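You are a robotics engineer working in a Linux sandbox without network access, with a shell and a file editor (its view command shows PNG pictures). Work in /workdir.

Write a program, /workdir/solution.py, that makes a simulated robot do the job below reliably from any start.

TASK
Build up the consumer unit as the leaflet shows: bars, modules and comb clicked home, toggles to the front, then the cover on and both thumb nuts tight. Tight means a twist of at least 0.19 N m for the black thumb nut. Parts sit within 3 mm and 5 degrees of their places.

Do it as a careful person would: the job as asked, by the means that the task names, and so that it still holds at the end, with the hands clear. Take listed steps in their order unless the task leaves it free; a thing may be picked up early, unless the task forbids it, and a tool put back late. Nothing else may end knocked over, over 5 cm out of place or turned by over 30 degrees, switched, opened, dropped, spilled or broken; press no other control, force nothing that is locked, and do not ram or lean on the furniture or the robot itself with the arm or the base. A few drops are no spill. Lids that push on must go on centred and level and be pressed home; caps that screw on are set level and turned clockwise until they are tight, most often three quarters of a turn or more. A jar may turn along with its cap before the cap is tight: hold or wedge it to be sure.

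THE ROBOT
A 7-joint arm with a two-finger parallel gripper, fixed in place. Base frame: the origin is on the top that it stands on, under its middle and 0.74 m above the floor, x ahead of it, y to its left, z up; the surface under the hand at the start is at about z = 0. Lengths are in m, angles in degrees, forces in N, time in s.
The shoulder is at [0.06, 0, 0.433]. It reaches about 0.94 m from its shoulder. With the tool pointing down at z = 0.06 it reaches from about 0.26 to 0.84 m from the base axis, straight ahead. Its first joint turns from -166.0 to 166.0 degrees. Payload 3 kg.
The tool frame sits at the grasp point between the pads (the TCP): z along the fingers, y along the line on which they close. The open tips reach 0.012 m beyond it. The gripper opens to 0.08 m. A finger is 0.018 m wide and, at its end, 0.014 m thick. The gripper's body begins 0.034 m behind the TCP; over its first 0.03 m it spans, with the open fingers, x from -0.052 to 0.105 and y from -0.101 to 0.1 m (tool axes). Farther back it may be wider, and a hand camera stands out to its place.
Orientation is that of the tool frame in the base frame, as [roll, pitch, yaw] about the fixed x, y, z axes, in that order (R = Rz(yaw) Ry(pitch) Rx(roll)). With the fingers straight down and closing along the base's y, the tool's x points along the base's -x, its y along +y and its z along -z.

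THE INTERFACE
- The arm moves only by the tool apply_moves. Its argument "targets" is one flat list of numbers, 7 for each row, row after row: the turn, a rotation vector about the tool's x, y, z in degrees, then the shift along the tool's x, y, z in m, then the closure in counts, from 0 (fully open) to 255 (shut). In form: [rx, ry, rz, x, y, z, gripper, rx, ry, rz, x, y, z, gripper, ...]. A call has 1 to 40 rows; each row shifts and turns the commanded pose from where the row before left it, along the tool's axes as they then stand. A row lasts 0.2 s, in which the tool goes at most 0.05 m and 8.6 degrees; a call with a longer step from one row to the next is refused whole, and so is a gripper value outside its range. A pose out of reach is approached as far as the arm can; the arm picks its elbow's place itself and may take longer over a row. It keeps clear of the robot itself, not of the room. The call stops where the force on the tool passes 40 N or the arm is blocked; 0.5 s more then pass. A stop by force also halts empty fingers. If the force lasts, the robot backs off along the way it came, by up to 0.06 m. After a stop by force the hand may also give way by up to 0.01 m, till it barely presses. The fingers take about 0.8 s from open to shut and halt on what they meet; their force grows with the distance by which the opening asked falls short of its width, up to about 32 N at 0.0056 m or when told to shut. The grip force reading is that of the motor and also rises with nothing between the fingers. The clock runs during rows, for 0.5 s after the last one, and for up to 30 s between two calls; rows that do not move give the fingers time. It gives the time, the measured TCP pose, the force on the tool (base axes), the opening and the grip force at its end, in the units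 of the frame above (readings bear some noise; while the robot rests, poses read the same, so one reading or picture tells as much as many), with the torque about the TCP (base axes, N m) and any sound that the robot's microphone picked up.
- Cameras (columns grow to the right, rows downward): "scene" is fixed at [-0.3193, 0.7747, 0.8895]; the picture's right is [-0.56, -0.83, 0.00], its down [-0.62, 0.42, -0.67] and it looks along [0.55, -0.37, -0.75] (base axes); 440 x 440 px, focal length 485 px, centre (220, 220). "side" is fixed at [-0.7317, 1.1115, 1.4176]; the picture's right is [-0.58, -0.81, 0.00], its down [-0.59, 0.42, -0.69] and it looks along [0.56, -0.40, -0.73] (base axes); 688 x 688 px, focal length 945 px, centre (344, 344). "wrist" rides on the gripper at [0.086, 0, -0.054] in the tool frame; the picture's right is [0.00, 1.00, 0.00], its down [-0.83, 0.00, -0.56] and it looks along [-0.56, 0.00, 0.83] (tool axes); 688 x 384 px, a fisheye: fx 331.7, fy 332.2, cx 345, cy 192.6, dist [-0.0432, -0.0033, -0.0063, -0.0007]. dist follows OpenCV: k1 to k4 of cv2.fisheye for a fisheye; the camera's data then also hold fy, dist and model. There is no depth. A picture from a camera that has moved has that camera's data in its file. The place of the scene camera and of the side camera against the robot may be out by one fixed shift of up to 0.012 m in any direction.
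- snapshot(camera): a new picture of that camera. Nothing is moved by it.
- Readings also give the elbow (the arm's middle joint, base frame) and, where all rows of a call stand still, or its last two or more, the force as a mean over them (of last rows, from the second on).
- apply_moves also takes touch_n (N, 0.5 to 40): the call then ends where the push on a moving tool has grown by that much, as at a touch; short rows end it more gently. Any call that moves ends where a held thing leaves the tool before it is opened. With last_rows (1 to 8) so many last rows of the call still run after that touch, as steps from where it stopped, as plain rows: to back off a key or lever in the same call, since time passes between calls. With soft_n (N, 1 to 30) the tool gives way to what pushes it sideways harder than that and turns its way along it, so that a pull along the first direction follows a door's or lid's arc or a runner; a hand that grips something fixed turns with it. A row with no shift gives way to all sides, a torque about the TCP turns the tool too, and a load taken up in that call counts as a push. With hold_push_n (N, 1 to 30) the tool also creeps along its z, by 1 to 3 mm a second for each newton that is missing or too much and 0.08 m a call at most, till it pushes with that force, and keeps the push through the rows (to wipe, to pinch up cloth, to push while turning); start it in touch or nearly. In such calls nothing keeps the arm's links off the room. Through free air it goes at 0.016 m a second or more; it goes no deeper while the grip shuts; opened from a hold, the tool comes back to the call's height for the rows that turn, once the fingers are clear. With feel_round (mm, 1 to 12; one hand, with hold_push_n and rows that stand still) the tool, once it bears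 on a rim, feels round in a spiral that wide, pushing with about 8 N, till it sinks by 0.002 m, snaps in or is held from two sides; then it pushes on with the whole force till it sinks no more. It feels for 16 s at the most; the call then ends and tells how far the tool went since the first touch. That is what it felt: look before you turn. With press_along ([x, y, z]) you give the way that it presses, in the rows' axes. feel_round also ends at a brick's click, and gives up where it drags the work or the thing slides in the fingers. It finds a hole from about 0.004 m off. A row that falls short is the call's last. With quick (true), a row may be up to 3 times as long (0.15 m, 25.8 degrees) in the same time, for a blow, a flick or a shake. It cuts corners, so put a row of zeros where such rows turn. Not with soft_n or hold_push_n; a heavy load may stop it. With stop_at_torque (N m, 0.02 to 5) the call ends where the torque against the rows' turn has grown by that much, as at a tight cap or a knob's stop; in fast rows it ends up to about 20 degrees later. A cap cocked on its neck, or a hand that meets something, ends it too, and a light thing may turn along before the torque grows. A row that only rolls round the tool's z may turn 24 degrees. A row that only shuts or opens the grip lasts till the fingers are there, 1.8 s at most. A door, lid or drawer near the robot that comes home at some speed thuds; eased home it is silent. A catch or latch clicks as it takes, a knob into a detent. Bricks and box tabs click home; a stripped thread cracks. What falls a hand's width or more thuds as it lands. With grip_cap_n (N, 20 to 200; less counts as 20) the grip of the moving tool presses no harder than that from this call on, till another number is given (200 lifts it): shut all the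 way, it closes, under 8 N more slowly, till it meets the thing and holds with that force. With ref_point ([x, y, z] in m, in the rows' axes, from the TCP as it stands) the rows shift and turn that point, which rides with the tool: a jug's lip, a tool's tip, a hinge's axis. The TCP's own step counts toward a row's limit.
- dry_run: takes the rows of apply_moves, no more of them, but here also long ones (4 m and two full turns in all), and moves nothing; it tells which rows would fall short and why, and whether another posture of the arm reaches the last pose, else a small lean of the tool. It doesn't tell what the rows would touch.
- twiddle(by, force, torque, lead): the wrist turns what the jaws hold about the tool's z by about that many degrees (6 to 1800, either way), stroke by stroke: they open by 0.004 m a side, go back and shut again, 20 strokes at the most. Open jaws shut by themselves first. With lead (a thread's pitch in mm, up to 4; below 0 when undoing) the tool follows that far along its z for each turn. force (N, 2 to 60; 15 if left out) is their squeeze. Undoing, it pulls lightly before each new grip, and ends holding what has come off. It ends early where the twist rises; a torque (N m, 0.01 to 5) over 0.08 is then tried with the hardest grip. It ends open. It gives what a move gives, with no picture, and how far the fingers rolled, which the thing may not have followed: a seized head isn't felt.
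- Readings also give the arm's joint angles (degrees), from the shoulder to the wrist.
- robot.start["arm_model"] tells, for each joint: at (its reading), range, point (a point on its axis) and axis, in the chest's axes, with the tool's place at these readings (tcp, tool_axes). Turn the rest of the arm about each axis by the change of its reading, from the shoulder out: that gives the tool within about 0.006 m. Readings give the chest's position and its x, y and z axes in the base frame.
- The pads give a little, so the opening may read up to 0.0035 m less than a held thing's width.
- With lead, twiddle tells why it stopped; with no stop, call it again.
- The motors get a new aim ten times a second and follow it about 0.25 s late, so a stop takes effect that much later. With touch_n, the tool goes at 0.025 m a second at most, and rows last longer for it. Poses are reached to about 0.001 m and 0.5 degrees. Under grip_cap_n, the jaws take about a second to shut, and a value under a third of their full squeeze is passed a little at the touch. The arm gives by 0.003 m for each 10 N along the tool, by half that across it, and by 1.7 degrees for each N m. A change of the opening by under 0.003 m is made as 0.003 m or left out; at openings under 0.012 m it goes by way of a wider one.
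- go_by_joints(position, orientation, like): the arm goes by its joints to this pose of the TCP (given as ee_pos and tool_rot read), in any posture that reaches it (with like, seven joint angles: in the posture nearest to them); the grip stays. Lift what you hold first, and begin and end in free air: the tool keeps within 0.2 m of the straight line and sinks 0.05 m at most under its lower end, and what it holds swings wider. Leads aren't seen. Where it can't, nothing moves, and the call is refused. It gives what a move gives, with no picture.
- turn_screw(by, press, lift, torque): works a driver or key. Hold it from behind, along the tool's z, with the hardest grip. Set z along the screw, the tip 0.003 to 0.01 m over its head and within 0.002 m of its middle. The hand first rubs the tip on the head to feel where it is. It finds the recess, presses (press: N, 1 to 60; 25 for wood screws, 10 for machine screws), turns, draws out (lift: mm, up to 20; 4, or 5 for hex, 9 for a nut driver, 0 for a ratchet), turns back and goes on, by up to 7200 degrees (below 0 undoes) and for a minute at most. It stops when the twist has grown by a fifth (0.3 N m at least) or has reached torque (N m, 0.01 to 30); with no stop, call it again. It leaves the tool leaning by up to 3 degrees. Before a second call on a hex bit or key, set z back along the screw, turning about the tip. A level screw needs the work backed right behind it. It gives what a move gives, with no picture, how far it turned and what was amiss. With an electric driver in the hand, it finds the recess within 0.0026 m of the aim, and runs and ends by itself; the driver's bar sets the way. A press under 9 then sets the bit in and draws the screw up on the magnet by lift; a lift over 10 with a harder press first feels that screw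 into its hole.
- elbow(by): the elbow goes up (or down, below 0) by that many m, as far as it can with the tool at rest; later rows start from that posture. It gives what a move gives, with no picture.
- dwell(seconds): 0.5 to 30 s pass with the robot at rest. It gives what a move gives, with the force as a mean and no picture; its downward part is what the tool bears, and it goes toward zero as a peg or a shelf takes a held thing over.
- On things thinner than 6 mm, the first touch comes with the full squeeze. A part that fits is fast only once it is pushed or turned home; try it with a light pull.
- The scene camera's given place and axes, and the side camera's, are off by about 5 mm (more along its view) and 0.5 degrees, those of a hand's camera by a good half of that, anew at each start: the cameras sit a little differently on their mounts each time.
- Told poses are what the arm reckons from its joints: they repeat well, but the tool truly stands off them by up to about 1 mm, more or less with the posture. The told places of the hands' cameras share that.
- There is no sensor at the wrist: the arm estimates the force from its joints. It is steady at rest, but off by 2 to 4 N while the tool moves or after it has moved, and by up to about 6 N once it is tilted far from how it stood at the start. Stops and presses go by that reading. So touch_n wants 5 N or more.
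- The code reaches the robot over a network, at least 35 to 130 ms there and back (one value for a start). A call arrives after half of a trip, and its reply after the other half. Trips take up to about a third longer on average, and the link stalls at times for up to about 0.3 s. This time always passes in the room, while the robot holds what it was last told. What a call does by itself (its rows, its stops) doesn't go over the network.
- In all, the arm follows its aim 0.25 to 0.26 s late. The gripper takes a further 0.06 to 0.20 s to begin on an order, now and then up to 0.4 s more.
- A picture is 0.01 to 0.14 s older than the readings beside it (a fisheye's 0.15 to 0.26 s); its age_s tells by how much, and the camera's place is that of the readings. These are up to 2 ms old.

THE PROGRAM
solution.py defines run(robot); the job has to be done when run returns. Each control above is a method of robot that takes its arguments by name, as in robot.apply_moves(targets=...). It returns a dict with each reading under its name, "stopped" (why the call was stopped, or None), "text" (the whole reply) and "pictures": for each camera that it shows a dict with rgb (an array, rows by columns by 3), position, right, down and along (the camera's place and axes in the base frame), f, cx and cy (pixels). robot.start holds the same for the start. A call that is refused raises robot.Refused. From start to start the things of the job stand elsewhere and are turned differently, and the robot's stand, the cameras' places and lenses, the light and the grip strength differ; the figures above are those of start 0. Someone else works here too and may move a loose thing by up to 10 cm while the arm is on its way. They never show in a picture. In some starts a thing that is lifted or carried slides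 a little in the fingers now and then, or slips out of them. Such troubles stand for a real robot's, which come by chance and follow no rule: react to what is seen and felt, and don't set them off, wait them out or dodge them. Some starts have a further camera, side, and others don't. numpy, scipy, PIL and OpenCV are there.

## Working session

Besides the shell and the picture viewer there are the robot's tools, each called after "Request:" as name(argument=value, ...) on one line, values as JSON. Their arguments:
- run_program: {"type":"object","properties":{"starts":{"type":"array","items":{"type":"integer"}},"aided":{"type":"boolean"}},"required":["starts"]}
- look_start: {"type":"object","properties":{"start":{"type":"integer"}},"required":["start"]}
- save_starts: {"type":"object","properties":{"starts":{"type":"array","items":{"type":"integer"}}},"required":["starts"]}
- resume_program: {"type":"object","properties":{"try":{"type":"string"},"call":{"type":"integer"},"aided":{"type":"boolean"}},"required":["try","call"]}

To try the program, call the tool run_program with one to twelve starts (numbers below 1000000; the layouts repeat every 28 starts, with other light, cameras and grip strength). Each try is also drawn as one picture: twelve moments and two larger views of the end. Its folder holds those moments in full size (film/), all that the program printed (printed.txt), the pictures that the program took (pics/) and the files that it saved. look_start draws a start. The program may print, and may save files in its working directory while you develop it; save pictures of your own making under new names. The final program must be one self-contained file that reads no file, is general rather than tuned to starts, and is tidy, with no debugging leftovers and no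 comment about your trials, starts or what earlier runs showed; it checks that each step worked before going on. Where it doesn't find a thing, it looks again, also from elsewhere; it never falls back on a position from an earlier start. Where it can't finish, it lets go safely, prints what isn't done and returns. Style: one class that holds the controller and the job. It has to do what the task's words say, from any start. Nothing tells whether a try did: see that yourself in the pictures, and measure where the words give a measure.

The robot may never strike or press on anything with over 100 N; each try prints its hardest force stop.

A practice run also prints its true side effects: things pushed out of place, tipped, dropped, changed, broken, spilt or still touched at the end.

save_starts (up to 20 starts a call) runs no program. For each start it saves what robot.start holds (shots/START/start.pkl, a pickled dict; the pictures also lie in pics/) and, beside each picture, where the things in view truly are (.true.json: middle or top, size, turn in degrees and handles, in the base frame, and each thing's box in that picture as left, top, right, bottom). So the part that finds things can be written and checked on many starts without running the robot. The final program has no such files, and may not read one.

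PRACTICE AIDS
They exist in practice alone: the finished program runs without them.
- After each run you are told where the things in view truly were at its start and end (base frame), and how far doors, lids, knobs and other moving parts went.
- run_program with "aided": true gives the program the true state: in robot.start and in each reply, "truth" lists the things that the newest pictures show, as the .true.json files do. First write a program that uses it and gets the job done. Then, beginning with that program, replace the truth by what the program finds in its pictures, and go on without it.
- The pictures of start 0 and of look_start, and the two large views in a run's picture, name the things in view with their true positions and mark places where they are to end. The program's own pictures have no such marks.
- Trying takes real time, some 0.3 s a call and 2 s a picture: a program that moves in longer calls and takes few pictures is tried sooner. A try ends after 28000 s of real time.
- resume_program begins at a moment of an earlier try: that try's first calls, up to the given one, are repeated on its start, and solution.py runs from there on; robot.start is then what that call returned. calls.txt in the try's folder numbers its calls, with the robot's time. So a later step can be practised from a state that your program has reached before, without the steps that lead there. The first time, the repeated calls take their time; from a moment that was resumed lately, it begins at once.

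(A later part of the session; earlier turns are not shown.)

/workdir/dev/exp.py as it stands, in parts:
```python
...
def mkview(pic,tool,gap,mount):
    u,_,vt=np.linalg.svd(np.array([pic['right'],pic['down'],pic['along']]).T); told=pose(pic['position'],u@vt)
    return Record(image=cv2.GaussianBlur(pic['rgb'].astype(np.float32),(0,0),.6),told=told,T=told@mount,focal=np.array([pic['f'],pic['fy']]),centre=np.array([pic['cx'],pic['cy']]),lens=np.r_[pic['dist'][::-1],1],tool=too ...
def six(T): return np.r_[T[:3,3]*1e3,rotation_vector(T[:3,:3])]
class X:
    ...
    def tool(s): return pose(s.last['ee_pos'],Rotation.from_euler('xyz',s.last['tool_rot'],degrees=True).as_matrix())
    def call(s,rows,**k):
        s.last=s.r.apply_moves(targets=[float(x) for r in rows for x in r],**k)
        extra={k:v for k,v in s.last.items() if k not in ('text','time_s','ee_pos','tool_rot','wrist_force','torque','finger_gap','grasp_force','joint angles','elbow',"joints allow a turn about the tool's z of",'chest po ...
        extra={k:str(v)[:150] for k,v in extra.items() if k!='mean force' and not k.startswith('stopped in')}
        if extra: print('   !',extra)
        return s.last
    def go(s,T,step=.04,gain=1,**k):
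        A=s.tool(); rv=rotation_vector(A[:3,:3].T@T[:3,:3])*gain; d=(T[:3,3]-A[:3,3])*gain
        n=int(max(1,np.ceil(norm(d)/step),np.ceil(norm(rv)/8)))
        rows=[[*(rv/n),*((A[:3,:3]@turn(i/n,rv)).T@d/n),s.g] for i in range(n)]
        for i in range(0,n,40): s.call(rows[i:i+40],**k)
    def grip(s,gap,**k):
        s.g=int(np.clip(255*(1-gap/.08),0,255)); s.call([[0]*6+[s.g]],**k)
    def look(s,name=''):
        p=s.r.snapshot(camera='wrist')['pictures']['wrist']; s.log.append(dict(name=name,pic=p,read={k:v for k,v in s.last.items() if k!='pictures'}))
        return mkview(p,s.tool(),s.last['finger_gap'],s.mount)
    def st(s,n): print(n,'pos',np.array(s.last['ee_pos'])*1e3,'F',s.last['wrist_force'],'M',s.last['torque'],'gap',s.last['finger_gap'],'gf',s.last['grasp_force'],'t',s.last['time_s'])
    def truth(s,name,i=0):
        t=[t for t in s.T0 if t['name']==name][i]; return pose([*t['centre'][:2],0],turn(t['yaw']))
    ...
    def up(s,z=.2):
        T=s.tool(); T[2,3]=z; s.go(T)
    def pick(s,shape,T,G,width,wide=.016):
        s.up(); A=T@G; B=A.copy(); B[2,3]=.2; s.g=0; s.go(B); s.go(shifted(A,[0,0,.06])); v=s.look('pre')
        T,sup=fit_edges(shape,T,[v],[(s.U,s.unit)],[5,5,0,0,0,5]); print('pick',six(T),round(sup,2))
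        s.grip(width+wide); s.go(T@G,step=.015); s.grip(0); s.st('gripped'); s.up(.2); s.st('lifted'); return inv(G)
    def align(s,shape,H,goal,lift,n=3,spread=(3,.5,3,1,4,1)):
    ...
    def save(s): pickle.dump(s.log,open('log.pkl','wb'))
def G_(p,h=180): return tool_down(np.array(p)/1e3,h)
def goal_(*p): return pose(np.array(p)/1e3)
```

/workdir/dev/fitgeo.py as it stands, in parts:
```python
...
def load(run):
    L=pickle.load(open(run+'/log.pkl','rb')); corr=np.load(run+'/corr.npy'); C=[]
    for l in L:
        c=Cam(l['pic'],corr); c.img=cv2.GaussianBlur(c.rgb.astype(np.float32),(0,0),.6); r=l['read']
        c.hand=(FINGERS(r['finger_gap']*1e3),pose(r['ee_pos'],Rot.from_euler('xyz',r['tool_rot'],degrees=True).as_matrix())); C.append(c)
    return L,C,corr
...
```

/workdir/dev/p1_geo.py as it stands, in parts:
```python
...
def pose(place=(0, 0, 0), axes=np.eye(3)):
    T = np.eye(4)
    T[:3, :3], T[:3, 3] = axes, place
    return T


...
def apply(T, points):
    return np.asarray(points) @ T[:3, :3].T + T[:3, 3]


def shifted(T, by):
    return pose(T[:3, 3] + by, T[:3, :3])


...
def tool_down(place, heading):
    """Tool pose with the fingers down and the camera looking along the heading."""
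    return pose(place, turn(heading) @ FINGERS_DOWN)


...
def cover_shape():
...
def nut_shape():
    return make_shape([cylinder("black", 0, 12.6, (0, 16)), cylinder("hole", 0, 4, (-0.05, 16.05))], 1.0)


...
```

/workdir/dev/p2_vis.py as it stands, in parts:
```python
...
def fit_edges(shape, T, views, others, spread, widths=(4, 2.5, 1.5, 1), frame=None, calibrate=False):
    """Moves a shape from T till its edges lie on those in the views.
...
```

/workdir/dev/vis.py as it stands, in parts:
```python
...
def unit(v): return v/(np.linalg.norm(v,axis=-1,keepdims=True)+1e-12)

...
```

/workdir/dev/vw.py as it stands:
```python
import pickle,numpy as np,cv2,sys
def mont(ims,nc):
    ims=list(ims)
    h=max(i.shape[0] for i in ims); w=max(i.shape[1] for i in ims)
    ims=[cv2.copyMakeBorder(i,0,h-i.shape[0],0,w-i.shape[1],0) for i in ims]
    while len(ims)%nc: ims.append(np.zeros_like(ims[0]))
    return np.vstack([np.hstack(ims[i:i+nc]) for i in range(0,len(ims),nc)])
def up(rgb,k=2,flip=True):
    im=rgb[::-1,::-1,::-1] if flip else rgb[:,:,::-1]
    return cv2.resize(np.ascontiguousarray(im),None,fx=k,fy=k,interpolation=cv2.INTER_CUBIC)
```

Request:
resume_program(try="008_start12", call=239, aided=true)

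```text
start 12: the program ran to its end; ended at 364 s after 47 calls; force stops 1, the hardest at 68 N; side effects: none; picture: runs/009_start12/film.png
truly, at the start (base frame, m): consumer unit middle [0.466, -0.059, 0.045], turned -134.0 degrees; white front cover middle [0.232, -0.355, 0.031], turned -35.0 degrees; main isolator middle [0.693, 0.062, 0.037], turned -153.0 degrees; trip module middle [0.749, 0.131, 0.037], turned -129.0 degrees; blue breaker middle [0.597, 0.146, 0.037], turned -152.0 degrees; blue breaker middle [0.487, 0.288, 0.037], turned -160.0 degrees; yellow breaker middle [0.576, 0.23, 0.037], turned -135.0 degrees; green breaker middle [0.606, 0.29, 0.037], turned -166.0 degrees; yellow breaker middle [0.518, 0.35, 0.037], turned -133.0 degrees; green breaker middle [0.676, 0.214, 0.037], turned -116.0 degrees; blank module middle [0.677, 0.341, 0.033], turned -150.0 degrees; blue neutral bar middle [0.349, 0.188, 0.013], turned -112.0 degrees; green earth bar middle [0.396, 0.069, 0.013], turned -147.0 degrees; orange busbar comb middle [0.241, 0.076, 0.02], turned -134.0 degrees; black thumb nut middle [0.216, -0.117, 0.008], turned -125.0 degrees; black thumb nut middle [0.351, -0.279, 0.008], turned -132.0 degrees
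truly, at the end (base frame, m): consumer unit middle [0.466, -0.059, 0.045], turned -134.0 degrees; white front cover middle [0.466, -0.06, 0.062], turned 46.0 degrees; main isolator middle [0.53, 0.005, 0.062], turned -134.0 degrees; trip module middle [0.502, -0.023, 0.062], turned -135.0 degrees; blue breaker middle [0.481, -0.045, 0.062], turned -134.0 degrees; blue breaker middle [0.467, -0.06, 0.062], turned -134.0 degrees; yellow breaker middle [0.453, -0.074, 0.062], turned -134.0 degrees; green breaker middle [0.439, -0.088, 0.062], turned -134.0 degrees; yellow breaker middle [0.425, -0.103, 0.062], turned -134.0 degrees; green breaker middle [0.411, -0.117, 0.062], turned -134.0 degrees; blank module middle [0.397, -0.131, 0.058], turned -134.0 degrees; blue neutral bar middle [0.551, -0.059, 0.043], turned -135.0 degrees; green earth bar middle [0.467, -0.144, 0.043], turned -134.0 degrees; orange busbar comb middle [0.241, 0.076, 0.02], turned -134.0 degrees; black thumb nut middle [0.216, -0.117, 0.008], turned -125.0 degrees; black thumb nut middle [0.351, -0.279, 0.008], turned -132.0 degrees
at 68 N'}
   ! {'stops so far': '1, the hardest at 68 N'}
 inhand [  0.63   0.   -12.82  -0.    -0.05   0.  ] 0.06 unit [-0.52  0.    0.29 -0.04  0.05 -0.02] 0.48 err [ 0.16 -0.99  0.41 -0.36 -0.14  0.12]
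   ! {'stops so far': '1, the hardest at 68 N'}
 inhand [  0.72   0.   -12.63   0.    -0.06   0.  ] 0.06 unit [-0.68 -0.14 -0.01 -0.04  0.05 -0.03] 0.53 err [ 0.64 -0.01  0.81 -0.36 -0.15  0.13]
   ! {'stopped': "stopped in row 6: the force on the tool changed by as much as was asked; the commanded pose now lies on the row's line, as far along as the tool got", 'stops so far': '1, the hardest at 68 N'}
touch pos [ 362.1 -165.7  101.3] F [0.5, -1.6, -1.6] M [0.01, -0.01, 0.33] gap 0.0 gf 27.5 t 355.6
  rel [ 0.83  0.18 -0.19 -0.36 -0.15  0.13]
time_s: 357.8
ee_pos: [0.3621, -0.1657, 0.1013]
tool_rot: [-179.7, 0.1, -179.9]
wrist_force: [0.4, -1.3, -1.3]
mean force: [0.41, -1.37, -1.22]
torque: [0.0, -0.02, 0.32]
finger_gap: 0.0
grasp_force: 27.8
joint angles: [-114.6, -71.8, 114.2, 152.9, 103.4, 62.6, -87.0]
elbow: [0.2581, 0.251, 0.5]
chest position: [0.0001, 0.0, 0.433]
chest axes: [[1.0, 0.0, 0.0], [0.0, 1.0, 0.0], [0.0, 0.0, 1.0]]
stops so far: 1, the hardest at 68 N
fingers rolled: 0.0
strokes: 0
stopped: the jaws are shut, and hold nothing
[ 0.83  0.18 -0.19 -0.36 -0.15  0.13]
time_s: 359.9
ee_pos: [0.3621, -0.1657, 0.1013]
tool_rot: [-179.7, 0.1, -179.9]
wrist_force: [0.5, -1.4, -1.3]
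mean force: [0.41, -1.41, -1.22]
torque: [-0.03, 0.01, 0.32]
finger_gap: 0.0
grasp_force: 28.2
joint angles: [-114.6, -71.8, 114.2, 152.9, 103.4, 62.6, -87.0]
elbow: [0.2581, 0.251, 0.5]
chest position: [0.0001, 0.0, 0.433]
chest axes: [[1.0, 0.0, 0.0], [0.0, 1.0, 0.0], [0.0, 0.0, 1.0]]
stops so far: 1, the hardest at 68 N
fingers rolled: 0.0
strokes: 0
stopped: the jaws are shut, and hold nothing
[ 0.83  0.18 -0.19 -0.36 -0.15  0.13]
time_s: 362.0
ee_pos: [0.3621, -0.1657, 0.1013]
tool_rot: [-179.7, 0.1, -179.9]
wrist_force: [0.4, -1.4, -1.1]
mean force: [0.39, -1.44, -1.21]
torque: [-0.02, -0.04, 0.33]
finger_gap: 0.0
grasp_force: 27.6
joint angles: [-114.6, -71.8, 114.2, 152.9, 103.4, 62.6, -87.0]
elbow: [0.2581, 0.251, 0.5]
chest position: [0.0001, 0.0, 0.433]
chest axes: [[1.0, 0.0, 0.0], [0.0, 1.0, 0.0], [0.0, 0.0, 1.0]]
stops so far: 1, the hardest at 68 N
fingers rolled: 0.0
strokes: 0
stopped: the jaws are shut, and hold nothing
[ 0.83  0.18 -0.19 -0.36 -0.15  0.13]
   ! {'stops so far': '1, the hardest at 68 N'}
   ! {'stops so far': '1, the hardest at 68 N'}
```

```bash
cd /workdir; grep -v "stops so far': '1, the hardest at 68 N'}$" runs/009_start12/printed.txt | head -40 | cut -c1-330; grep -n "68 N" runs/009_start12/printed.txt | head -3 | cut -c1-500; ls runs/009_start12/pics
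```

```text
 inhand [ -3.4  -54.47 -56.51   0.18  -0.14   0.04] 0.55 unit [ 0.02 -1.88 -0.86 -0.08 -0.04  0.15] 0.0 err [ 0.59 -2.17  0.85 -0.2  -0.07 -0.1 ]
 inhand [ -3.19 -54.51 -56.55   0.17  -0.11   0.01] 0.56 unit [ 0.01 -1.07 -0.5  -0.05 -0.01  0.05] 0.0 err [-0.65  0.2  -0.16 -0.18 -0.02 -0.04]
 inhand [ -3.23 -54.48 -56.48   0.09  -0.12   0.01] 0.56 unit [ 0.   -0.23 -0.11 -0.01 -0.    0.01] 0.26 err [-0.47  1.06 -0.58 -0.12 -0.02  0.  ]
   ! {'stopped': "stopped in row 18: the force on the tool changed by as much as was asked; the commanded pose now lies on the row's line, as far along as the tool got"}
touch pos [429.5 -17.6  87.1] F [2.6, -1.2, -3.2] M [-0.12, 0.25, 0.25] gap 0.012 gf 35.6 t 328.2
  rel [ 0.68  0.45  1.01 -0.22 -0.12  0.  ]
press pos [429.7 -17.8  86.9] F [2.3, -0.2, 9.4] M [-0.07, 0.45, 0.16] gap 0.012 gf 35.7 t 329.8
  rel [ 0.58 -0.02  1.   -0.42 -0.12 -0.1 ]
 seated [ 1.    1.4   0.6   0.32 -0.02  0.18] 0.55
pick [ 351.48 -278.63    0.      0.      0.     -0.  ] 0.44
gripped pos [ 352.2 -278.6   37.1] F [1.5, -0.6, 0.5] M [-0.14, 0.18, 0.24] gap 0.0 gf 28.0 t 346.4
lifted pos [ 352.3 -278.3  200. ] F [0.7, -2.6, 0.4] M [-0.09, -0.17, -0.04] gap 0.0 gf 27.8 t 347.9
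 inhand [  0.63   0.   -12.82  -0.    -0.05   0.  ] 0.06 unit [-0.52  0.    0.29 -0.04  0.05 -0.02] 0.48 err [ 0.16 -0.99  0.41 -0.36 -0.14  0.12]
 inhand [  0.72   0.   -12.63   0.    -0.06   0.  ] 0.06 unit [-0.68 -0.14 -0.01 -0.04  0.05 -0.03] 0.53 err [ 0.64 -0.01  0.81 -0.36 -0.15  0.13]
touch pos [ 362.1 -165.7  101.3] F [0.5, -1.6, -1.6] M [0.01, -0.01, 0.33] gap 0.0 gf 27.5 t 355.6
  rel [ 0.83  0.18 -0.19 -0.36 -0.15  0.13]
time_s: 357.8
ee_pos: [0.3621, -0.1657, 0.1013]
tool_rot: [-179.7, 0.1, -179.9]
wrist_force: [0.4, -1.3, -1.3]
mean force: [0.41, -1.37, -1.22]
torque: [0.0, -0.02, 0.32]
finger_gap: 0.0
grasp_force: 27.8
joint angles: [-114.6, -71.8, 114.2, 152.9, 103.4, 62.6, -87.0]
elbow: [0.2581, 0.251, 0.5]
chest position: [0.0001, 0.0, 0.433]
chest axes: [[1.0, 0.0, 0.0], [0.0, 1.0, 0.0], [0.0, 0.0, 1.0]]
stops so far: 1, the hardest at 68 N
fingers rolled: 0.0
strokes: 0
stopped: the jaws are shut, and hold nothing
[ 0.83  0.18 -0.19 -0.36 -0.15  0.13]
time_s: 359.9
ee_pos: [0.3621, -0.1657, 0.1013]
tool_rot: [-179.7, 0.1, -179.9]
wrist_force: [0.5, -1.4, -1.3]
mean force: [0.41, -1.41, -1.22]
torque: [-0.03, 0.01, 0.32]
finger_gap: 0.0
11:   ! {'stopped': 'stopped in row 4: the force on the tool passed its limit at 68 N (the readings are from after the stop); the commanded pose is now the measured one', 'stops so far': '1, the hardest at 68 N'}
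12:   ! {'stops so far': '1, the hardest at 68 N'}
14:   ! {'stops so far': '1, the hardest at 68 N'}
275_wrist.json
275_wrist.png
277_wrist.json
277_wrist.png
281_wrist.json
281_wrist.png
283_wrist.json
283_wrist.png
285_wrist.json
285_wrist.png
286_scene.json
286_scene.png
288_wrist.json
288_wrist.png
292_wrist.json
292_wrist.png
295_wrist.json
295_wrist.png
300_wrist.json
300_wrist.png
307_wrist.json
307_wrist.png
310_wrist.json
310_wrist.png
312_wrist.json
312_wrist.png
314_wrist.json
314_wrist.png
315_scene.json
315_scene.png
317_wrist.json
317_wrist.png
319_wrist.json
319_wrist.png
321_wrist.json
321_wrist.png
323_wrist.json
323_wrist.png
```

View /workdir/runs/009_start12/film.png

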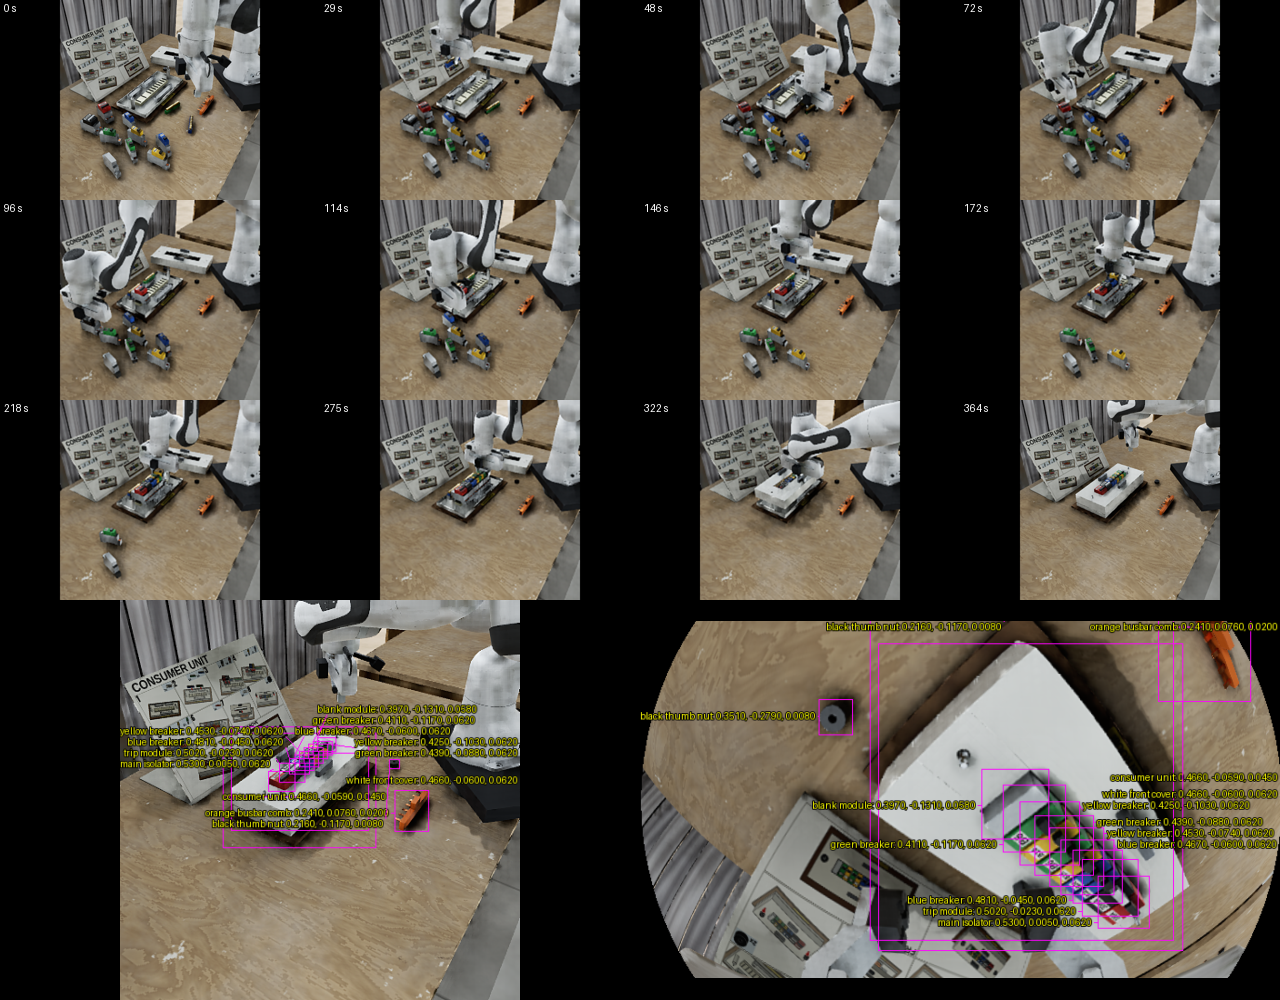

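```bash
cd /workdir; sed -n 235,270p runs/009_start12/calls.txt; sed -i "s/ and not k.startswith('stopped in')}/ and not k.startswith('stop')or k=='stopped' and 'as was asked' not in v}/" dev/exp.py; cat > solution.py <<'EOF'
import sys
sys.path.insert(0,'/workdir/dev')
from exp import *
def run(robot):
    x=X(robot); x.mount,x.unit,x.placed,H,x.T0=pickle.load(open('/workdir/runs/008_start12/state.pkl','rb')); x.g=0; x.placed=x.placed[:-1]
    x.placed.append((cover_shape(),goal_(0,0,30.5)))
    nut=nut_shape(); G=G_([0,0,14],46)
    t=x.truth('black thumb nut',1); t[:3,:3]=np.eye(3)
    H=x.pick(nut,t,G,.026)
    goal=pose([.15,0,.089],x.unit[:3,:3].T)
    x.go(tool_down(apply(x.unit,[.15,0,.2]),46)); x.go(tool_down(apply(x.unit,[.15,0,.15]),46)); x.look('nut high')
    H,U=x.align(nut,H,goal,.006,2,spread=(2,.5,2,1,1,.01))
    z=lambda:six(inv(U@goal)@x.tool()@H)
    x.go(shifted(x.tool(),[0,0,-.022]),step=.002,touch_n=6); x.st('touch'); print('  rel',z()); x.look('down')
    robot.snapshot(camera='scene')
    for k in range(3):
        x.last=robot.twiddle(by=720,force=15,torque=.25,lead=1.0); print(x.last['text']); print(z()); x.look('tw')
    x.g=128; x.up(.13); x.look('after'); x.up(.2)
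    x.save()
EOF
```

```text
235 310.7 s apply_moves
236 310.7 s snapshot
237 310.8 s snapshot
238 316.4 s apply_moves
239 316.5 s snapshot
240 319.4 s apply_moves
241 319.4 s snapshot
242 320.2 s apply_moves
243 321.8 s apply_moves
244 321.8 s snapshot
245 322.8 s apply_moves
246 322.8 s snapshot
247 323.8 s apply_moves
248 323.8 s snapshot
249 324.1 s snapshot
250 328.2 s apply_moves
251 328.2 s snapshot
252 329.8 s apply_moves
253 331.2 s apply_moves
254 332.1 s apply_moves
255 332.2 s snapshot
256 333.4 s apply_moves
257 336.4 s apply_moves
258 336.4 s snapshot
259 337.2 s apply_moves
260 339.9 s apply_moves
261 341.4 s apply_moves
262 341.4 s snapshot
263 343.6 s apply_moves
264 345.0 s apply_moves
265 346.4 s apply_moves
266 347.9 s apply_moves
267 349.1 s apply_moves
268 350.0 s apply_moves
269 350.0 s snapshot
270 351.0 s apply_moves
```

Request:
resume_program(try="009_start12", call=258, aided=true)

```text
start 12: the program ran to its end; ended at 498 s after 28 calls; force stops 0; side effects: none; picture: runs/010_start12/film.png
truly, at the start (base frame, m): consumer unit middle [0.466, -0.059, 0.045], turned -134.0 degrees; white front cover middle [0.232, -0.355, 0.031], turned -35.0 degrees; main isolator middle [0.693, 0.062, 0.037], turned -153.0 degrees; trip module middle [0.749, 0.131, 0.037], turned -129.0 degrees; blue breaker middle [0.597, 0.146, 0.037], turned -152.0 degrees; blue breaker middle [0.487, 0.288, 0.037], turned -160.0 degrees; yellow breaker middle [0.576, 0.23, 0.037], turned -135.0 degrees; green breaker middle [0.606, 0.29, 0.037], turned -166.0 degrees; yellow breaker middle [0.518, 0.35, 0.037], turned -133.0 degrees; green breaker middle [0.676, 0.214, 0.037], turned -116.0 degrees; blank module middle [0.677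, 0.341, 0.033], turned -150.0 degrees; blue neutral bar middle [0.349, 0.188, 0.013], turned -112.0 degrees; green earth bar middle [0.396, 0.069, 0.013], turned -147.0 degrees; orange busbar comb middle [0.241, 0.076, 0.02], turned -134.0 degrees; black thumb nut middle [0.216, -0.117, 0.008], turned -125.0 degrees; black thumb nut middle [0.351, -0.279, 0.008], turned -132.0 degrees
truly, at the end (base frame, m): consumer unit middle [0.466, -0.059, 0.045], turned -134.0 degrees; white front cover middle [0.466, -0.059, 0.062], turned 46.0 degrees; main isolator middle [0.53, 0.005, 0.062], turned -134.0 degrees; trip module middle [0.502, -0.024, 0.062], turned -135.0 degrees; blue breaker middle [0.481, -0.046, 0.062], turned -134.0 degrees; blue breaker middle [0.467, -0.06, 0.062], turned -134.0 degrees; yellow breaker middle [0.453, -0.074, 0.062], turned -134.0 degrees; green breaker middle [0.439, -0.089, 0.062], turned -134.0 degrees; yellow breaker middle [0.425, -0.103, 0.062], turned -134.0 degrees; green breaker middle [0.411, -0.117, 0.062], turned -134.0 degrees; blank module middle [0.397, -0.131, 0.058], turned -134.0 degrees; orange busbar comb middle [0.241, 0.076, 0.02], turned -134.0 degrees; black thumb nut middle [0.216, -0.117, 0.008], turned -125.0 degrees; black thumb nut middle [0.361, -0.167, 0.084], turned -135.0 degrees; consumer unit leaflet middle [0.651, -0.261, 0.133], turned -136.0 degrees
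pick [ 350.97 -278.23    0.      0.     -0.      0.01] 0.4
gripped pos [ 351.  -278.4   13.8] F [0.4, -1.1, 0.3] M [-0.03, 0.06, 0.38] gap 0.0242 gf 36.0 t 346.5
lifted pos [ 350.4 -277.3  200.9] F [-0.8, 0.6, 0.6] M [-0.33, -0.17, -0.26] gap 0.0242 gf 35.3 t 348.1
 inhand [  1.84   0.12 -14.61  -0.    -0.17 -46.02] 0.43 unit [ 0.16 -0.02 -0.05 -0.03  0.01 -0.13] 0.57 err [ 1.63  0.98 -1.36 -0.04 -0.11 -0.09]
 inhand [  2.74   0.29 -14.93   0.1   -0.45 -46.04] 0.47 unit [-0.18 -0.89 -0.33 -0.04  0.01  0.01] 0.58 err [ 0.53  0.27  0.61  0.15 -0.32  0.25]
touch pos [ 360.2 -168.1  102.4] F [1.3, -1.4, 0.7] M [-0.1, 0.18, 0.07] gap 0.0242 gf 36.1 t 355.8
  rel [ 0.64 -0.13 -1.19  0.15 -0.32  0.25]
time_s: 397.1
ee_pos: [0.3616, -0.1662, 0.1]
tool_rot: [-179.8, 0.3, 45.6]
wrist_force: [2.2, -1.2, 1.9]
mean force: [2.1, -1.25, 1.91]
torque: [-0.05, 0.28, 0.13]
finger_gap: 0.0384
grasp_force: 0.0
joint angles: [-123.4, -57.1, 118.6, 151.9, 97.1, 48.0, 45.2]
elbow: [0.2779, 0.2002, 0.572]
chest position: [0.0001, 0.0, 0.433]
chest axes: [[1.0, 0.0, 0.0], [0.0, 1.0, 0.0], [0.0, 0.0, 1.0]]
fingers rolled: 720.0
strokes: 5
[ -1.43  -2.58  -3.57   1.08   0.58 179.55]
time_s: 446.7
ee_pos: [0.3618, -0.1668, 0.0964]
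tool_rot: [-179.1, 0.4, 45.2]
wrist_force: [2.3, -1.1, 0.6]
mean force: [2.19, -1.28, -0.32]
torque: [-0.13, 0.26, 0.23]
finger_gap: 0.0384
grasp_force: 0.1
joint angles: [-124.0, -57.7, 119.0, 151.4, 96.7, 48.7, 45.8]
elbow: [0.281, 0.1992, 0.568]
chest position: [0.0001, 0.0, 0.433]
chest axes: [[1.0, 0.0, 0.0], [0.0, 1.0, 0.0], [0.0, 0.0, 1.0]]
fingers rolled: 720.0
strokes: 5
[ -1.39  -3.06  -7.17   1.97  -0.08 179.14]
time_s: 496.6
ee_pos: [0.3615, -0.1667, 0.0947]
tool_rot: [-178.9, 0.3, 45.4]
wrist_force: [0.7, -2.2, 1.0]
mean force: [0.91, -2.11, 0.66]
torque: [0.11, -0.12, 0.03]
finger_gap: 0.0384
grasp_force: 0.0
joint angles: [-124.1, -58.2, 119.1, 151.2, 96.9, 49.2, 45.5]
elbow: [0.282, 0.1991, 0.5649]
chest position: [0.0001, 0.0, 0.433]
chest axes: [[1.0, 0.0, 0.0], [0.0, 1.0, 0.0], [0.0, 0.0, 1.0]]
fingers rolled: 720.0
strokes: 5
[ -1.7   -2.91  -8.87   2.09  -0.41 179.34]
```

```bash
cd /workdir; cat > /tmp/m.py <<'EOF'
import sys; sys.path.insert(0,'/workdir/dev')
from vw import *
L=pickle.load(open(sys.argv[1],'rb')); a=int(sys.argv[2]) if len(sys.argv)>2 else 0; b=int(sys.argv[3]) if len(sys.argv)>3 else 99
print([l['name'] for l in L[a:b]])
cv2.imwrite('/workdir/v/m.png',mont([up(l['pic']['rgb'],1) for l in L[a:b]],2))
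EOF
python3 /tmp/m.py runs/010_start12/log.pkl 0 10
```

```text
['pre', 'nut high', 'align', 'align', 'down', 'tw', 'tw', 'tw', 'after']
```

View /workdir/v/m.png

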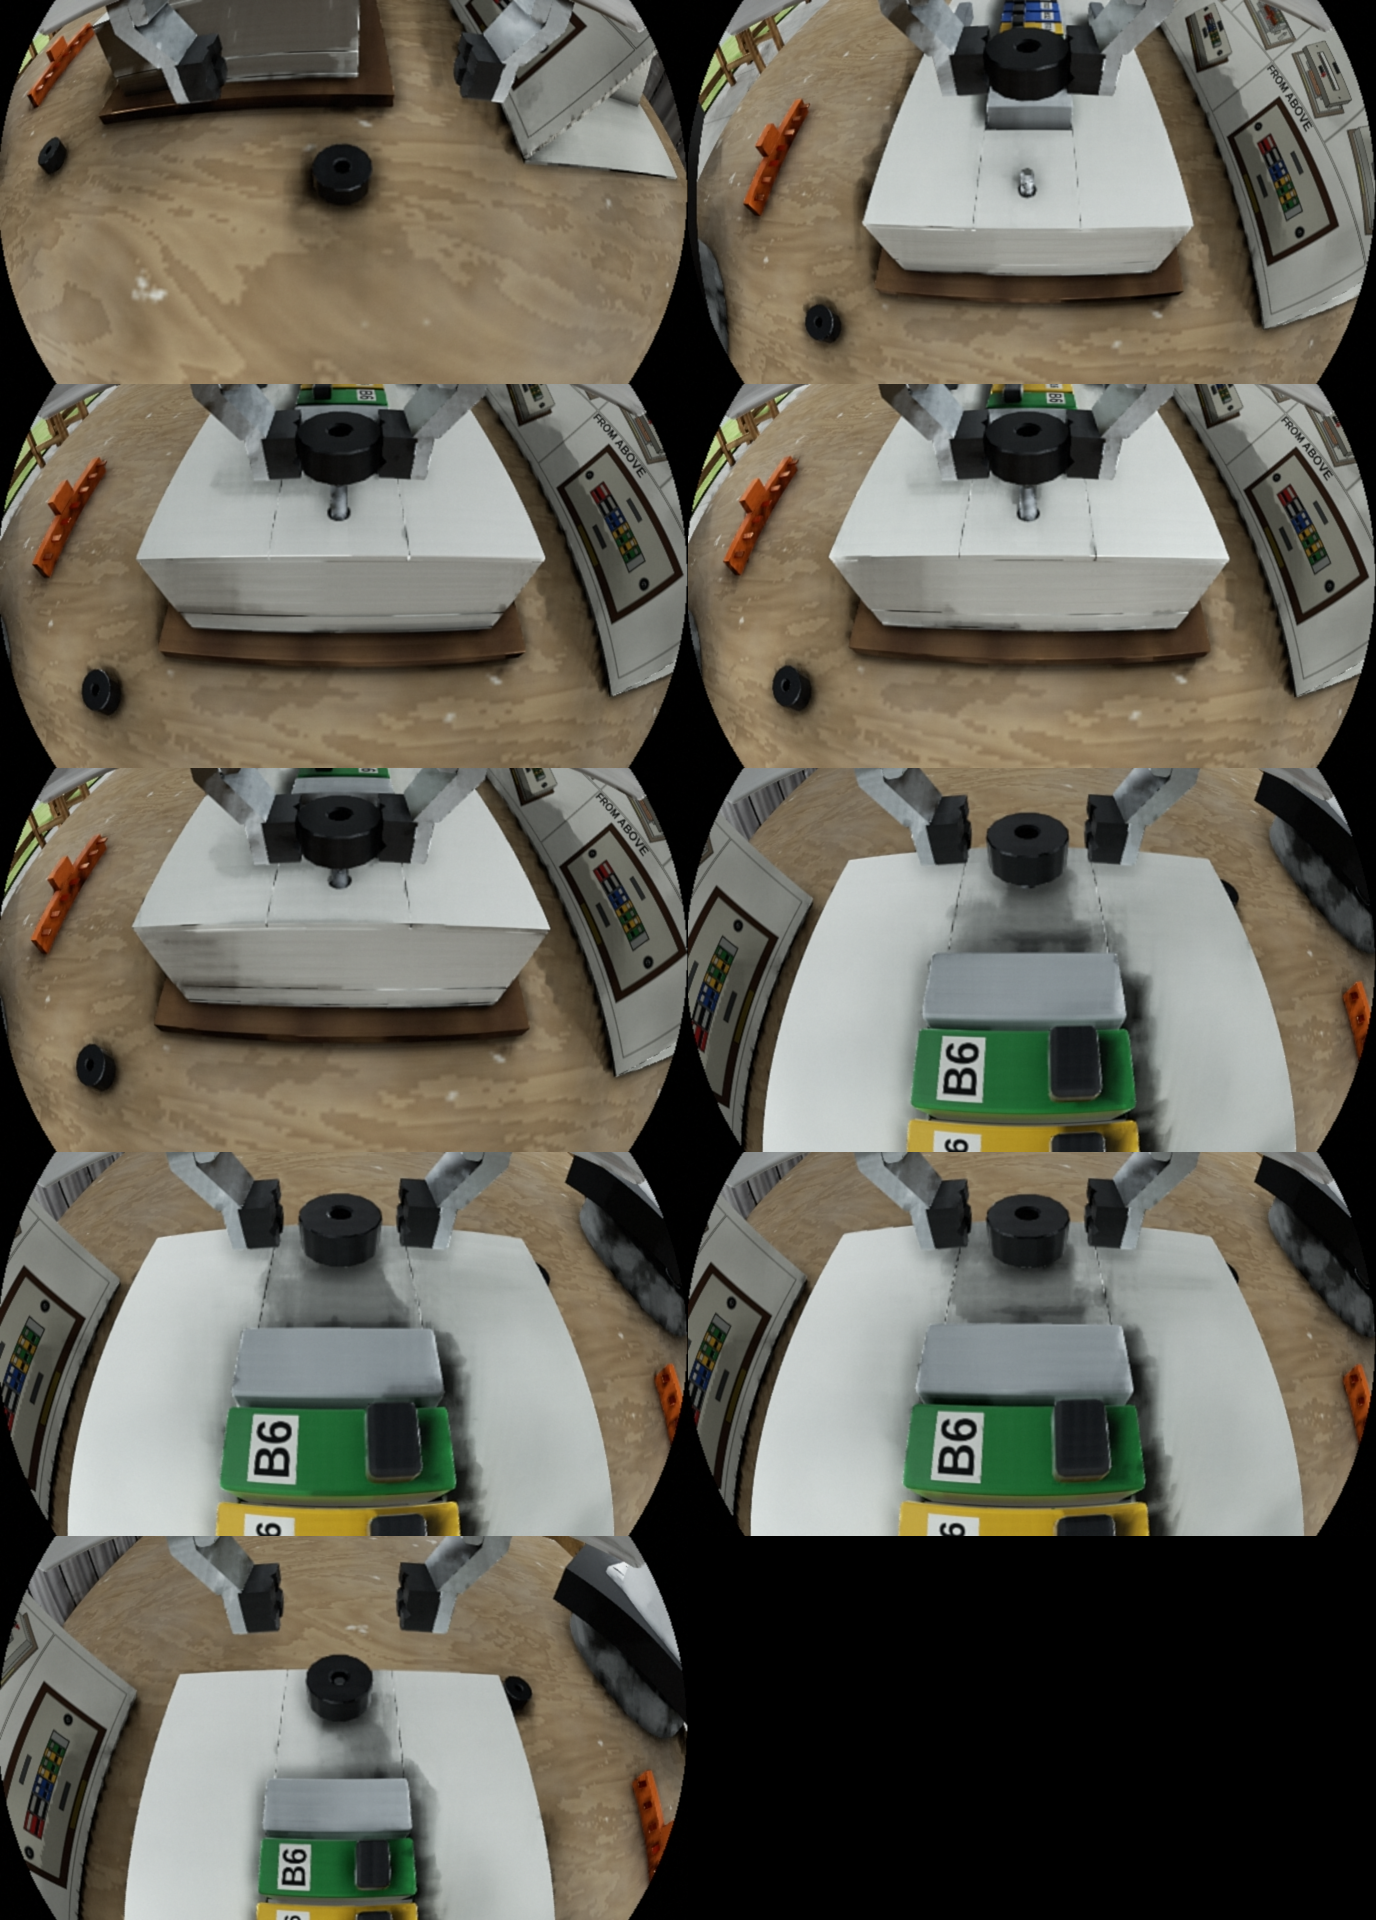

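```bash
cd /workdir; tail -14 runs/010_start12/calls.txt; cat > /tmp/n.py <<'EOF'
import sys; sys.path.insert(0,'/workdir/dev')
from exp import *
mount,unit,placed,H,T0=pickle.load(open('/workdir/runs/008_start12/state.pkl','rb'))
L=pickle.load(open(sys.argv[1],'rb')); nut=nut_shape(); cov=cover_shape()
for l in L:
    if l['name'] not in('down','tw','after'): continue
    r=l['read']; tool=pose(r['ee_pos'],Rotation.from_euler('xyz',r['tool_rot'],degrees=True).as_matrix()); v=mkview(l['pic'],tool,r['finger_gap'],mount)
    best=[]
    for z in (75,79,83,87):
        P,s=fit_edges(nut,unit@goal_(150,0,z),[v],[(cov,unit@goal_(0,0,30.5))],[.7,.7,5,1,1,0]); best.append((round(s,2),six(inv(unit)@P)))
    print(l['name'],max(best,key=lambda b:b[0]),six(inv(unit)@tool)[:3])
EOF
python3 /tmp/n.py runs/010_start12/log.pkl
cat > solution.py <<'EOF'
import sys
sys.path.insert(0,'/workdir/dev')
from exp import *
def run(robot):
    x=X(robot); x.mount,x.unit,x.placed,H,x.T0=pickle.load(open('/workdir/runs/008_start12/state.pkl','rb')); x.g=128
    x.go(tool_down(apply(x.unit,[.15,0,.091]),-134))
    for k in range(2):
        x.last=robot.twiddle(by=720,force=15,torque=.25,lead=2.0); print(x.last['text']); print({k:v for k,v in x.last.items() if k not in('text','truth')}); x.look('tw')
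    x.last=robot.twiddle(by=90,force=15,torque=.4,lead=2.0); print(x.last['text']); x.look('tw')
    x.g=128; x.up(.13); x.look('after'); x.up(.2)
    x.save()
EOF
```

```text
273 353.7 s apply_moves
274 353.8 s snapshot
275 355.8 s apply_moves
276 355.8 s snapshot
277 355.9 s snapshot
278 397.1 s twiddle
279 397.1 s snapshot
280 446.7 s twiddle
281 446.8 s snapshot
282 496.6 s twiddle
283 496.6 s snapshot
284 497.4 s apply_moves
285 497.5 s snapshot
286 498.4 s apply_moves
down (np.float64(0.34), array([149.86,  -0.21,  87.35,   0.23,   0.19,   0.  ])) [152.2    0.07 102.4 ]
tw (np.float64(0.51), array([149.95,   0.2 ,  79.66,  -0.12,   0.29,   0.  ])) [149.86  -0.26 100.  ]
tw (np.float64(0.46), array([150.08,   0.06,  77.59,   0.02,   0.32,  -0.  ])) [150.15   0.3   96.4 ]
tw (np.float64(0.5), array([149.96,   0.28,  75.62,  -0.25,   0.29,   0.  ])) [150.29   0.02  94.7 ]
after (np.float64(0.44), array([149.82,  -0.11,  75.11,  -0.02,  -0.49,   0.  ])) [150.85  -0.13 130.1 ]
```

```bash
cd /workdir; sed -i 's/lead=2.0/lead=1.0/g' solution.py
```

```text
(no output)
```

Request:
resume_program(try="010_start12", call=283, aided=true)

```text
start 12: the program ran to its end; ended at 567 s after 10 calls; force stops 0; side effects: none; picture: runs/011_start12/film.png
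truly, at the start (base frame, m): consumer unit middle [0.466, -0.059, 0.045], turned -134.0 degrees; white front cover middle [0.232, -0.355, 0.031], turned -35.0 degrees; main isolator middle [0.693, 0.062, 0.037], turned -153.0 degrees; trip module middle [0.749, 0.131, 0.037], turned -129.0 degrees; blue breaker middle [0.597, 0.146, 0.037], turned -152.0 degrees; blue breaker middle [0.487, 0.288, 0.037], turned -160.0 degrees; yellow breaker middle [0.576, 0.23, 0.037], turned -135.0 degrees; green breaker middle [0.606, 0.29, 0.037], turned -166.0 degrees; yellow breaker middle [0.518, 0.35, 0.037], turned -133.0 degrees; green breaker middle [0.676, 0.214, 0.037], turned -116.0 degrees; blank module middle [0.677, 0.341, 0.033], turned -150.0 degrees; blue neutral bar middle [0.349, 0.188, 0.013], turned -112.0 degrees; green earth bar middle [0.396, 0.069, 0.013], turned -147.0 degrees; orange busbar comb middle [0.241, 0.076, 0.02], turned -134.0 degrees; black thumb nut middle [0.216, -0.117, 0.008], turned -125.0 degrees; black thumb nut middle [0.351, -0.279, 0.008], turned -132.0 degrees
truly, at the end (base frame, m): consumer unit middle [0.466, -0.059, 0.045], turned -135.0 degrees; white front cover middle [0.466, -0.059, 0.062], turned 46.0 degrees; main isolator middle [0.53, 0.005, 0.062], turned -134.0 degrees; trip module middle [0.502, -0.023, 0.062], turned -135.0 degrees; blue breaker middle [0.481, -0.046, 0.062], turned -135.0 degrees; blue breaker middle [0.467, -0.06, 0.062], turned -135.0 degrees; yellow breaker middle [0.453, -0.074, 0.062], turned -135.0 degrees; green breaker middle [0.439, -0.088, 0.062], turned -135.0 degrees; yellow breaker middle [0.425, -0.103, 0.062], turned -135.0 degrees; green breaker middle [0.411, -0.117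, 0.062], turned -135.0 degrees; blank module middle [0.397, -0.131, 0.058], turned -135.0 degrees; orange busbar comb middle [0.241, 0.076, 0.02], turned -134.0 degrees; black thumb nut middle [0.216, -0.117, 0.008], turned -125.0 degrees; black thumb nut middle [0.361, -0.166, 0.083], turned -43.0 degrees; consumer unit leaflet middle [0.651, -0.261, 0.133], turned -136.0 degrees
ot: [-180.0, -0.5, -160.7]
wrist_force: [1.7, -1.2, 0.4]
mean force: [1.57, -1.12, 0.53]
torque: [-0.11, 0.29, 0.05]
finger_gap: 0.038
grasp_force: 0.1
joint angles: [-117.4, -69.7, 116.7, 151.6, 103.2, 59.5, -107.0]
elbow: [0.2683, 0.2409, 0.508]
chest position: [0.0001, 0.0, 0.433]
chest axes: [[1.0, 0.0, 0.0], [0.0, 1.0, 0.0], [0.0, 0.0, 1.0]]
fingers rolled: 259.0
strokes: 5
stopped: the twist at the wrist rose to the torque asked for
{'stopped': 'the twist at the wrist rose to the torque asked for', 'time_s': 539.8, 'ee_pos': [0.3617, -0.1662, 0.0902], 'tool_rot': [-180.0, -0.5, -160.7], 'wrist_force': [1.7, -1.2, 0.4], 'mean force': [1.57, -1.12, 0.53], 'torque': [-0.11, 0.29, 0.05], 'finger_gap': 0.038, 'grasp_force': 0.1, 'joint angles': [-117.4, -69.7, 116.7, 151.6, 103.2, 59.5, -107.0], 'elbow': [0.2683, 0.2409, 0.508], 'chest position': [0.0001, 0.0, 0.433], 'chest axes': [[1.0, 0.0, 0.0], [0.0, 1.0, 0.0], [0.0, 0.0, 1.0]], 'fingers rolled': 259.0, 'strokes': 5, 'pictures': {}}
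time_s: 555.5
ee_pos: [0.3615, -0.1663, 0.0898]
tool_rot: [-180.0, -0.4, -153.2]
wrist_force: [-0.2, -1.5, 1.3]
mean force: [-0.41, -1.5, 1.23]
torque: [-0.11, -0.12, 0.06]
finger_gap: 0.0396
grasp_force: 0.2
joint angles: [-117.6, -69.5, 116.8, 151.7, 103.4, 59.3, -114.7]
elbow: [0.2679, 0.2399, 0.509]
chest position: [0.0001, 0.0, 0.433]
chest axes: [[1.0, 0.0, 0.0], [0.0, 1.0, 0.0], [0.0, 0.0, 1.0]]
fingers rolled: 52.0
strokes: 2
stopped: the twist at the wrist rose to the torque asked for
{'stopped': 'the twist at the wrist rose to the torque asked for', 'time_s': 555.5, 'ee_pos': [0.3615, -0.1663, 0.0898], 'tool_rot': [-180.0, -0.4, -153.2], 'wrist_force': [-0.2, -1.5, 1.3], 'mean force': [-0.41, -1.5, 1.23], 'torque': [-0.11, -0.12, 0.06], 'finger_gap': 0.0396, 'grasp_force': 0.2, 'joint angles': [-117.6, -69.5, 116.8, 151.7, 103.4, 59.3, -114.7], 'elbow': [0.2679, 0.2399, 0.509], 'chest position': [0.0001, 0.0, 0.433], 'chest axes': [[1.0, 0.0, 0.0], [0.0, 1.0, 0.0], [0.0, 0.0, 1.0]], 'fingers rolled': 52.0, 'strokes': 2, 'pictures': {}}
time_s: 564.6
ee_pos: [0.3616, -0.1665, 0.0896]
tool_rot: [-179.9, -0.1, 116.6]
wrist_force: [0.4, -1.2, 0.3]
mean force: [0.18, -1.29, 0.15]
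torque: [0.02, -0.06, 0.22]
finger_gap: 0.0385
grasp_force: 0.2
joint angles: [-122.7, -61.3, 119.3, 151.2, 100.5, 51.1, -26.5]
elbow: [0.281, 0.2109, 0.5499]
chest position: [0.0001, 0.0, 0.433]
chest axes: [[1.0, 0.0, 0.0], [0.0, 1.0, 0.0], [0.0, 0.0, 1.0]]
fingers rolled: 90.0
strokes: 2
```

```bash
cd /workdir; cat > /tmp/n2.py <<'EOF'
import pickle
L=pickle.load(open('/workdir/runs/011_start12/log.pkl','rb'))
for l in L:
    print(l['name'],[t for t in l['read'].get('truth',[]) if 'nut' in t['name'] or 'unit' in t['name']])
EOF
python3 /tmp/n2.py; python3 /tmp/n.py runs/011_start12/log.pkl; tail -12 runs/011_start12/calls.txt; ls runs/011_start12/pics | tail
```

```text
tw [{'name': 'consumer unit', 'centre': [0.466, -0.059, 0.045], 'size': [0.37, 0.2, 0.089], 'yaw': -135.0, 'tilt': 0, 'foot_top_z': [0.0, 0.089]}, {'name': 'black thumb nut', 'centre': [0.216, -0.117, 0.008], 'size': [0.026, 0.025, 0.016], 'yaw': -125.0, 'tilt': 0, 'foot_top_z': [0.0, 0.016]}, {'name': 'black thumb nut', 'centre': [0.361, -0.166, 0.083], 'size': [0.026, 0.025, 0.016], 'yaw': -43.0, 'tilt': 0, 'foot_top_z': [0.075, 0.091]}, {'name': 'consumer unit leaflet', 'centre': [0.651, -0.261, 0.133], 'size': [0.42, 0.193, 0.265], 'yaw': -136.0, 'tilt': 0, 'foot_top_z': [0.0, 0.265]}]
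tw [{'name': 'consumer unit', 'centre': [0.466, -0.059, 0.045], 'size': [0.37, 0.2, 0.089], 'yaw': -135.0, 'tilt': 0, 'foot_top_z': [0.0, 0.089]}, {'name': 'black thumb nut', 'centre': [0.216, -0.117, 0.008], 'size': [0.026, 0.025, 0.016], 'yaw': -125.0, 'tilt': 0, 'foot_top_z': [0.0, 0.016]}, {'name': 'black thumb nut', 'centre': [0.361, -0.166, 0.083], 'size': [0.026, 0.025, 0.016], 'yaw': -43.0, 'tilt': 0, 'foot_top_z': [0.075, 0.091]}, {'name': 'consumer unit leaflet', 'centre': [0.651, -0.261, 0.133], 'size': [0.42, 0.193, 0.265], 'yaw': -136.0, 'tilt': 0, 'foot_top_z': [0.0, 0.265]}]
tw [{'name': 'consumer unit', 'centre': [0.466, -0.059, 0.045], 'size': [0.37, 0.2, 0.089], 'yaw': -135.0, 'tilt': 0, 'foot_top_z': [0.0, 0.089]}, {'name': 'black thumb nut', 'centre': [0.216, -0.117, 0.008], 'size': [0.026, 0.025, 0.016], 'yaw': -125.0, 'tilt': 0, 'foot_top_z': [0.0, 0.016]}, {'name': 'black thumb nut', 'centre': [0.361, -0.166, 0.083], 'size': [0.026, 0.025, 0.016], 'yaw': -43.0, 'tilt': 0, 'foot_top_z': [0.075, 0.091]}, {'name': 'consumer unit leaflet', 'centre': [0.651, -0.261, 0.133], 'size': [0.42, 0.193, 0.265], 'yaw': -136.0, 'tilt': 0, 'foot_top_z': [0.0, 0.265]}]
after [{'name': 'consumer unit', 'centre': [0.466, -0.059, 0.045], 'size': [0.37, 0.2, 0.089], 'yaw': -135.0, 'tilt': 0, 'foot_top_z': [0.0, 0.089]}, {'name': 'black thumb nut', 'centre': [0.216, -0.117, 0.008], 'size': [0.026, 0.025, 0.016], 'yaw': -125.0, 'tilt': 0, 'foot_top_z': [0.0, 0.016]}, {'name': 'black thumb nut', 'centre': [0.361, -0.166, 0.083], 'size': [0.026, 0.025, 0.016], 'yaw': -43.0, 'tilt': 0, 'foot_top_z': [0.075, 0.091]}, {'name': 'consumer unit leaflet', 'centre': [0.651, -0.261, 0.133], 'size': [0.42, 0.193, 0.265], 'yaw': -136.0, 'tilt': 0, 'foot_top_z': [0.0, 0.265]}]
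tw (np.float64(0.37), array([149.79,  -0.56,  75.11,  -0.4 ,  -0.1 ,  -0.01])) [149.79  -0.19  90.2 ]
tw (np.float64(0.36), array([149.91,  -0.69,  75.02,  -0.2 ,   0.14,  -0.  ])) [150.    -0.26  89.8 ]
tw (np.float64(0.5), array([149.84,  -0.03,  74.85,  -0.41,   0.24,  -0.  ])) [150.07  -0.05  89.6 ]
after (np.float64(0.72), array([149.43,   0.  ,  74.02,  -0.33,   0.09,  -0.  ])) [150.14  -0.26 130.1 ]
282 496.6 s twiddle
283 496.6 s snapshot
284 497.4 s apply_moves
285 539.8 s twiddle
286 539.8 s snapshot
287 555.5 s twiddle
288 555.5 s snapshot
289 564.6 s twiddle
290 564.6 s snapshot
291 565.6 s apply_moves
292 565.6 s snapshot
293 566.6 s apply_moves
328_wrist.json
328_wrist.png
332_wrist.json
332_wrist.png
334_wrist.json
334_wrist.png
336_wrist.json
336_wrist.png
338_wrist.json
338_wrist.png
```

```bash
cd /workdir; cat > solution.py <<'EOF'
import sys
sys.path.insert(0,'/workdir/dev')
from exp import *
def run(robot):
    x=X(robot); x.mount,x.unit,x.placed,H,x.T0=pickle.load(open('/workdir/runs/008_start12/state.pkl','rb')); x.g=128
    def t(n):
        r=x.last; print(n,r['tool_rot'][2],r['torque'],r['finger_gap'],r['grasp_force'],[t['yaw'] for t in r['truth'] if 'nut' in t['name']],r.get('heard'))
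    for k in range(4): x.call([[0,0,2,0,0,0,x.g]]*2); t('free')
    x.grip(0); t('shut')
    for k in range(10): x.call([[0,0,1,0,0,0,x.g]]*2); t('held')
    x.call([[0,0,2,0,0,0,x.g]]*10,stop_at_torque=.2); t('stop'); print(x.last['stopped'])
    x.grip(.04); t('open'); x.look()
    for tq in (.3,.35):
        x.last=robot.twiddle(by=90,force=15,torque=tq,lead=1.0); print(tq,x.last['stopped'],x.last['fingers rolled']); x.look(); t('tw')
EOF
```

```text
(no output)
```

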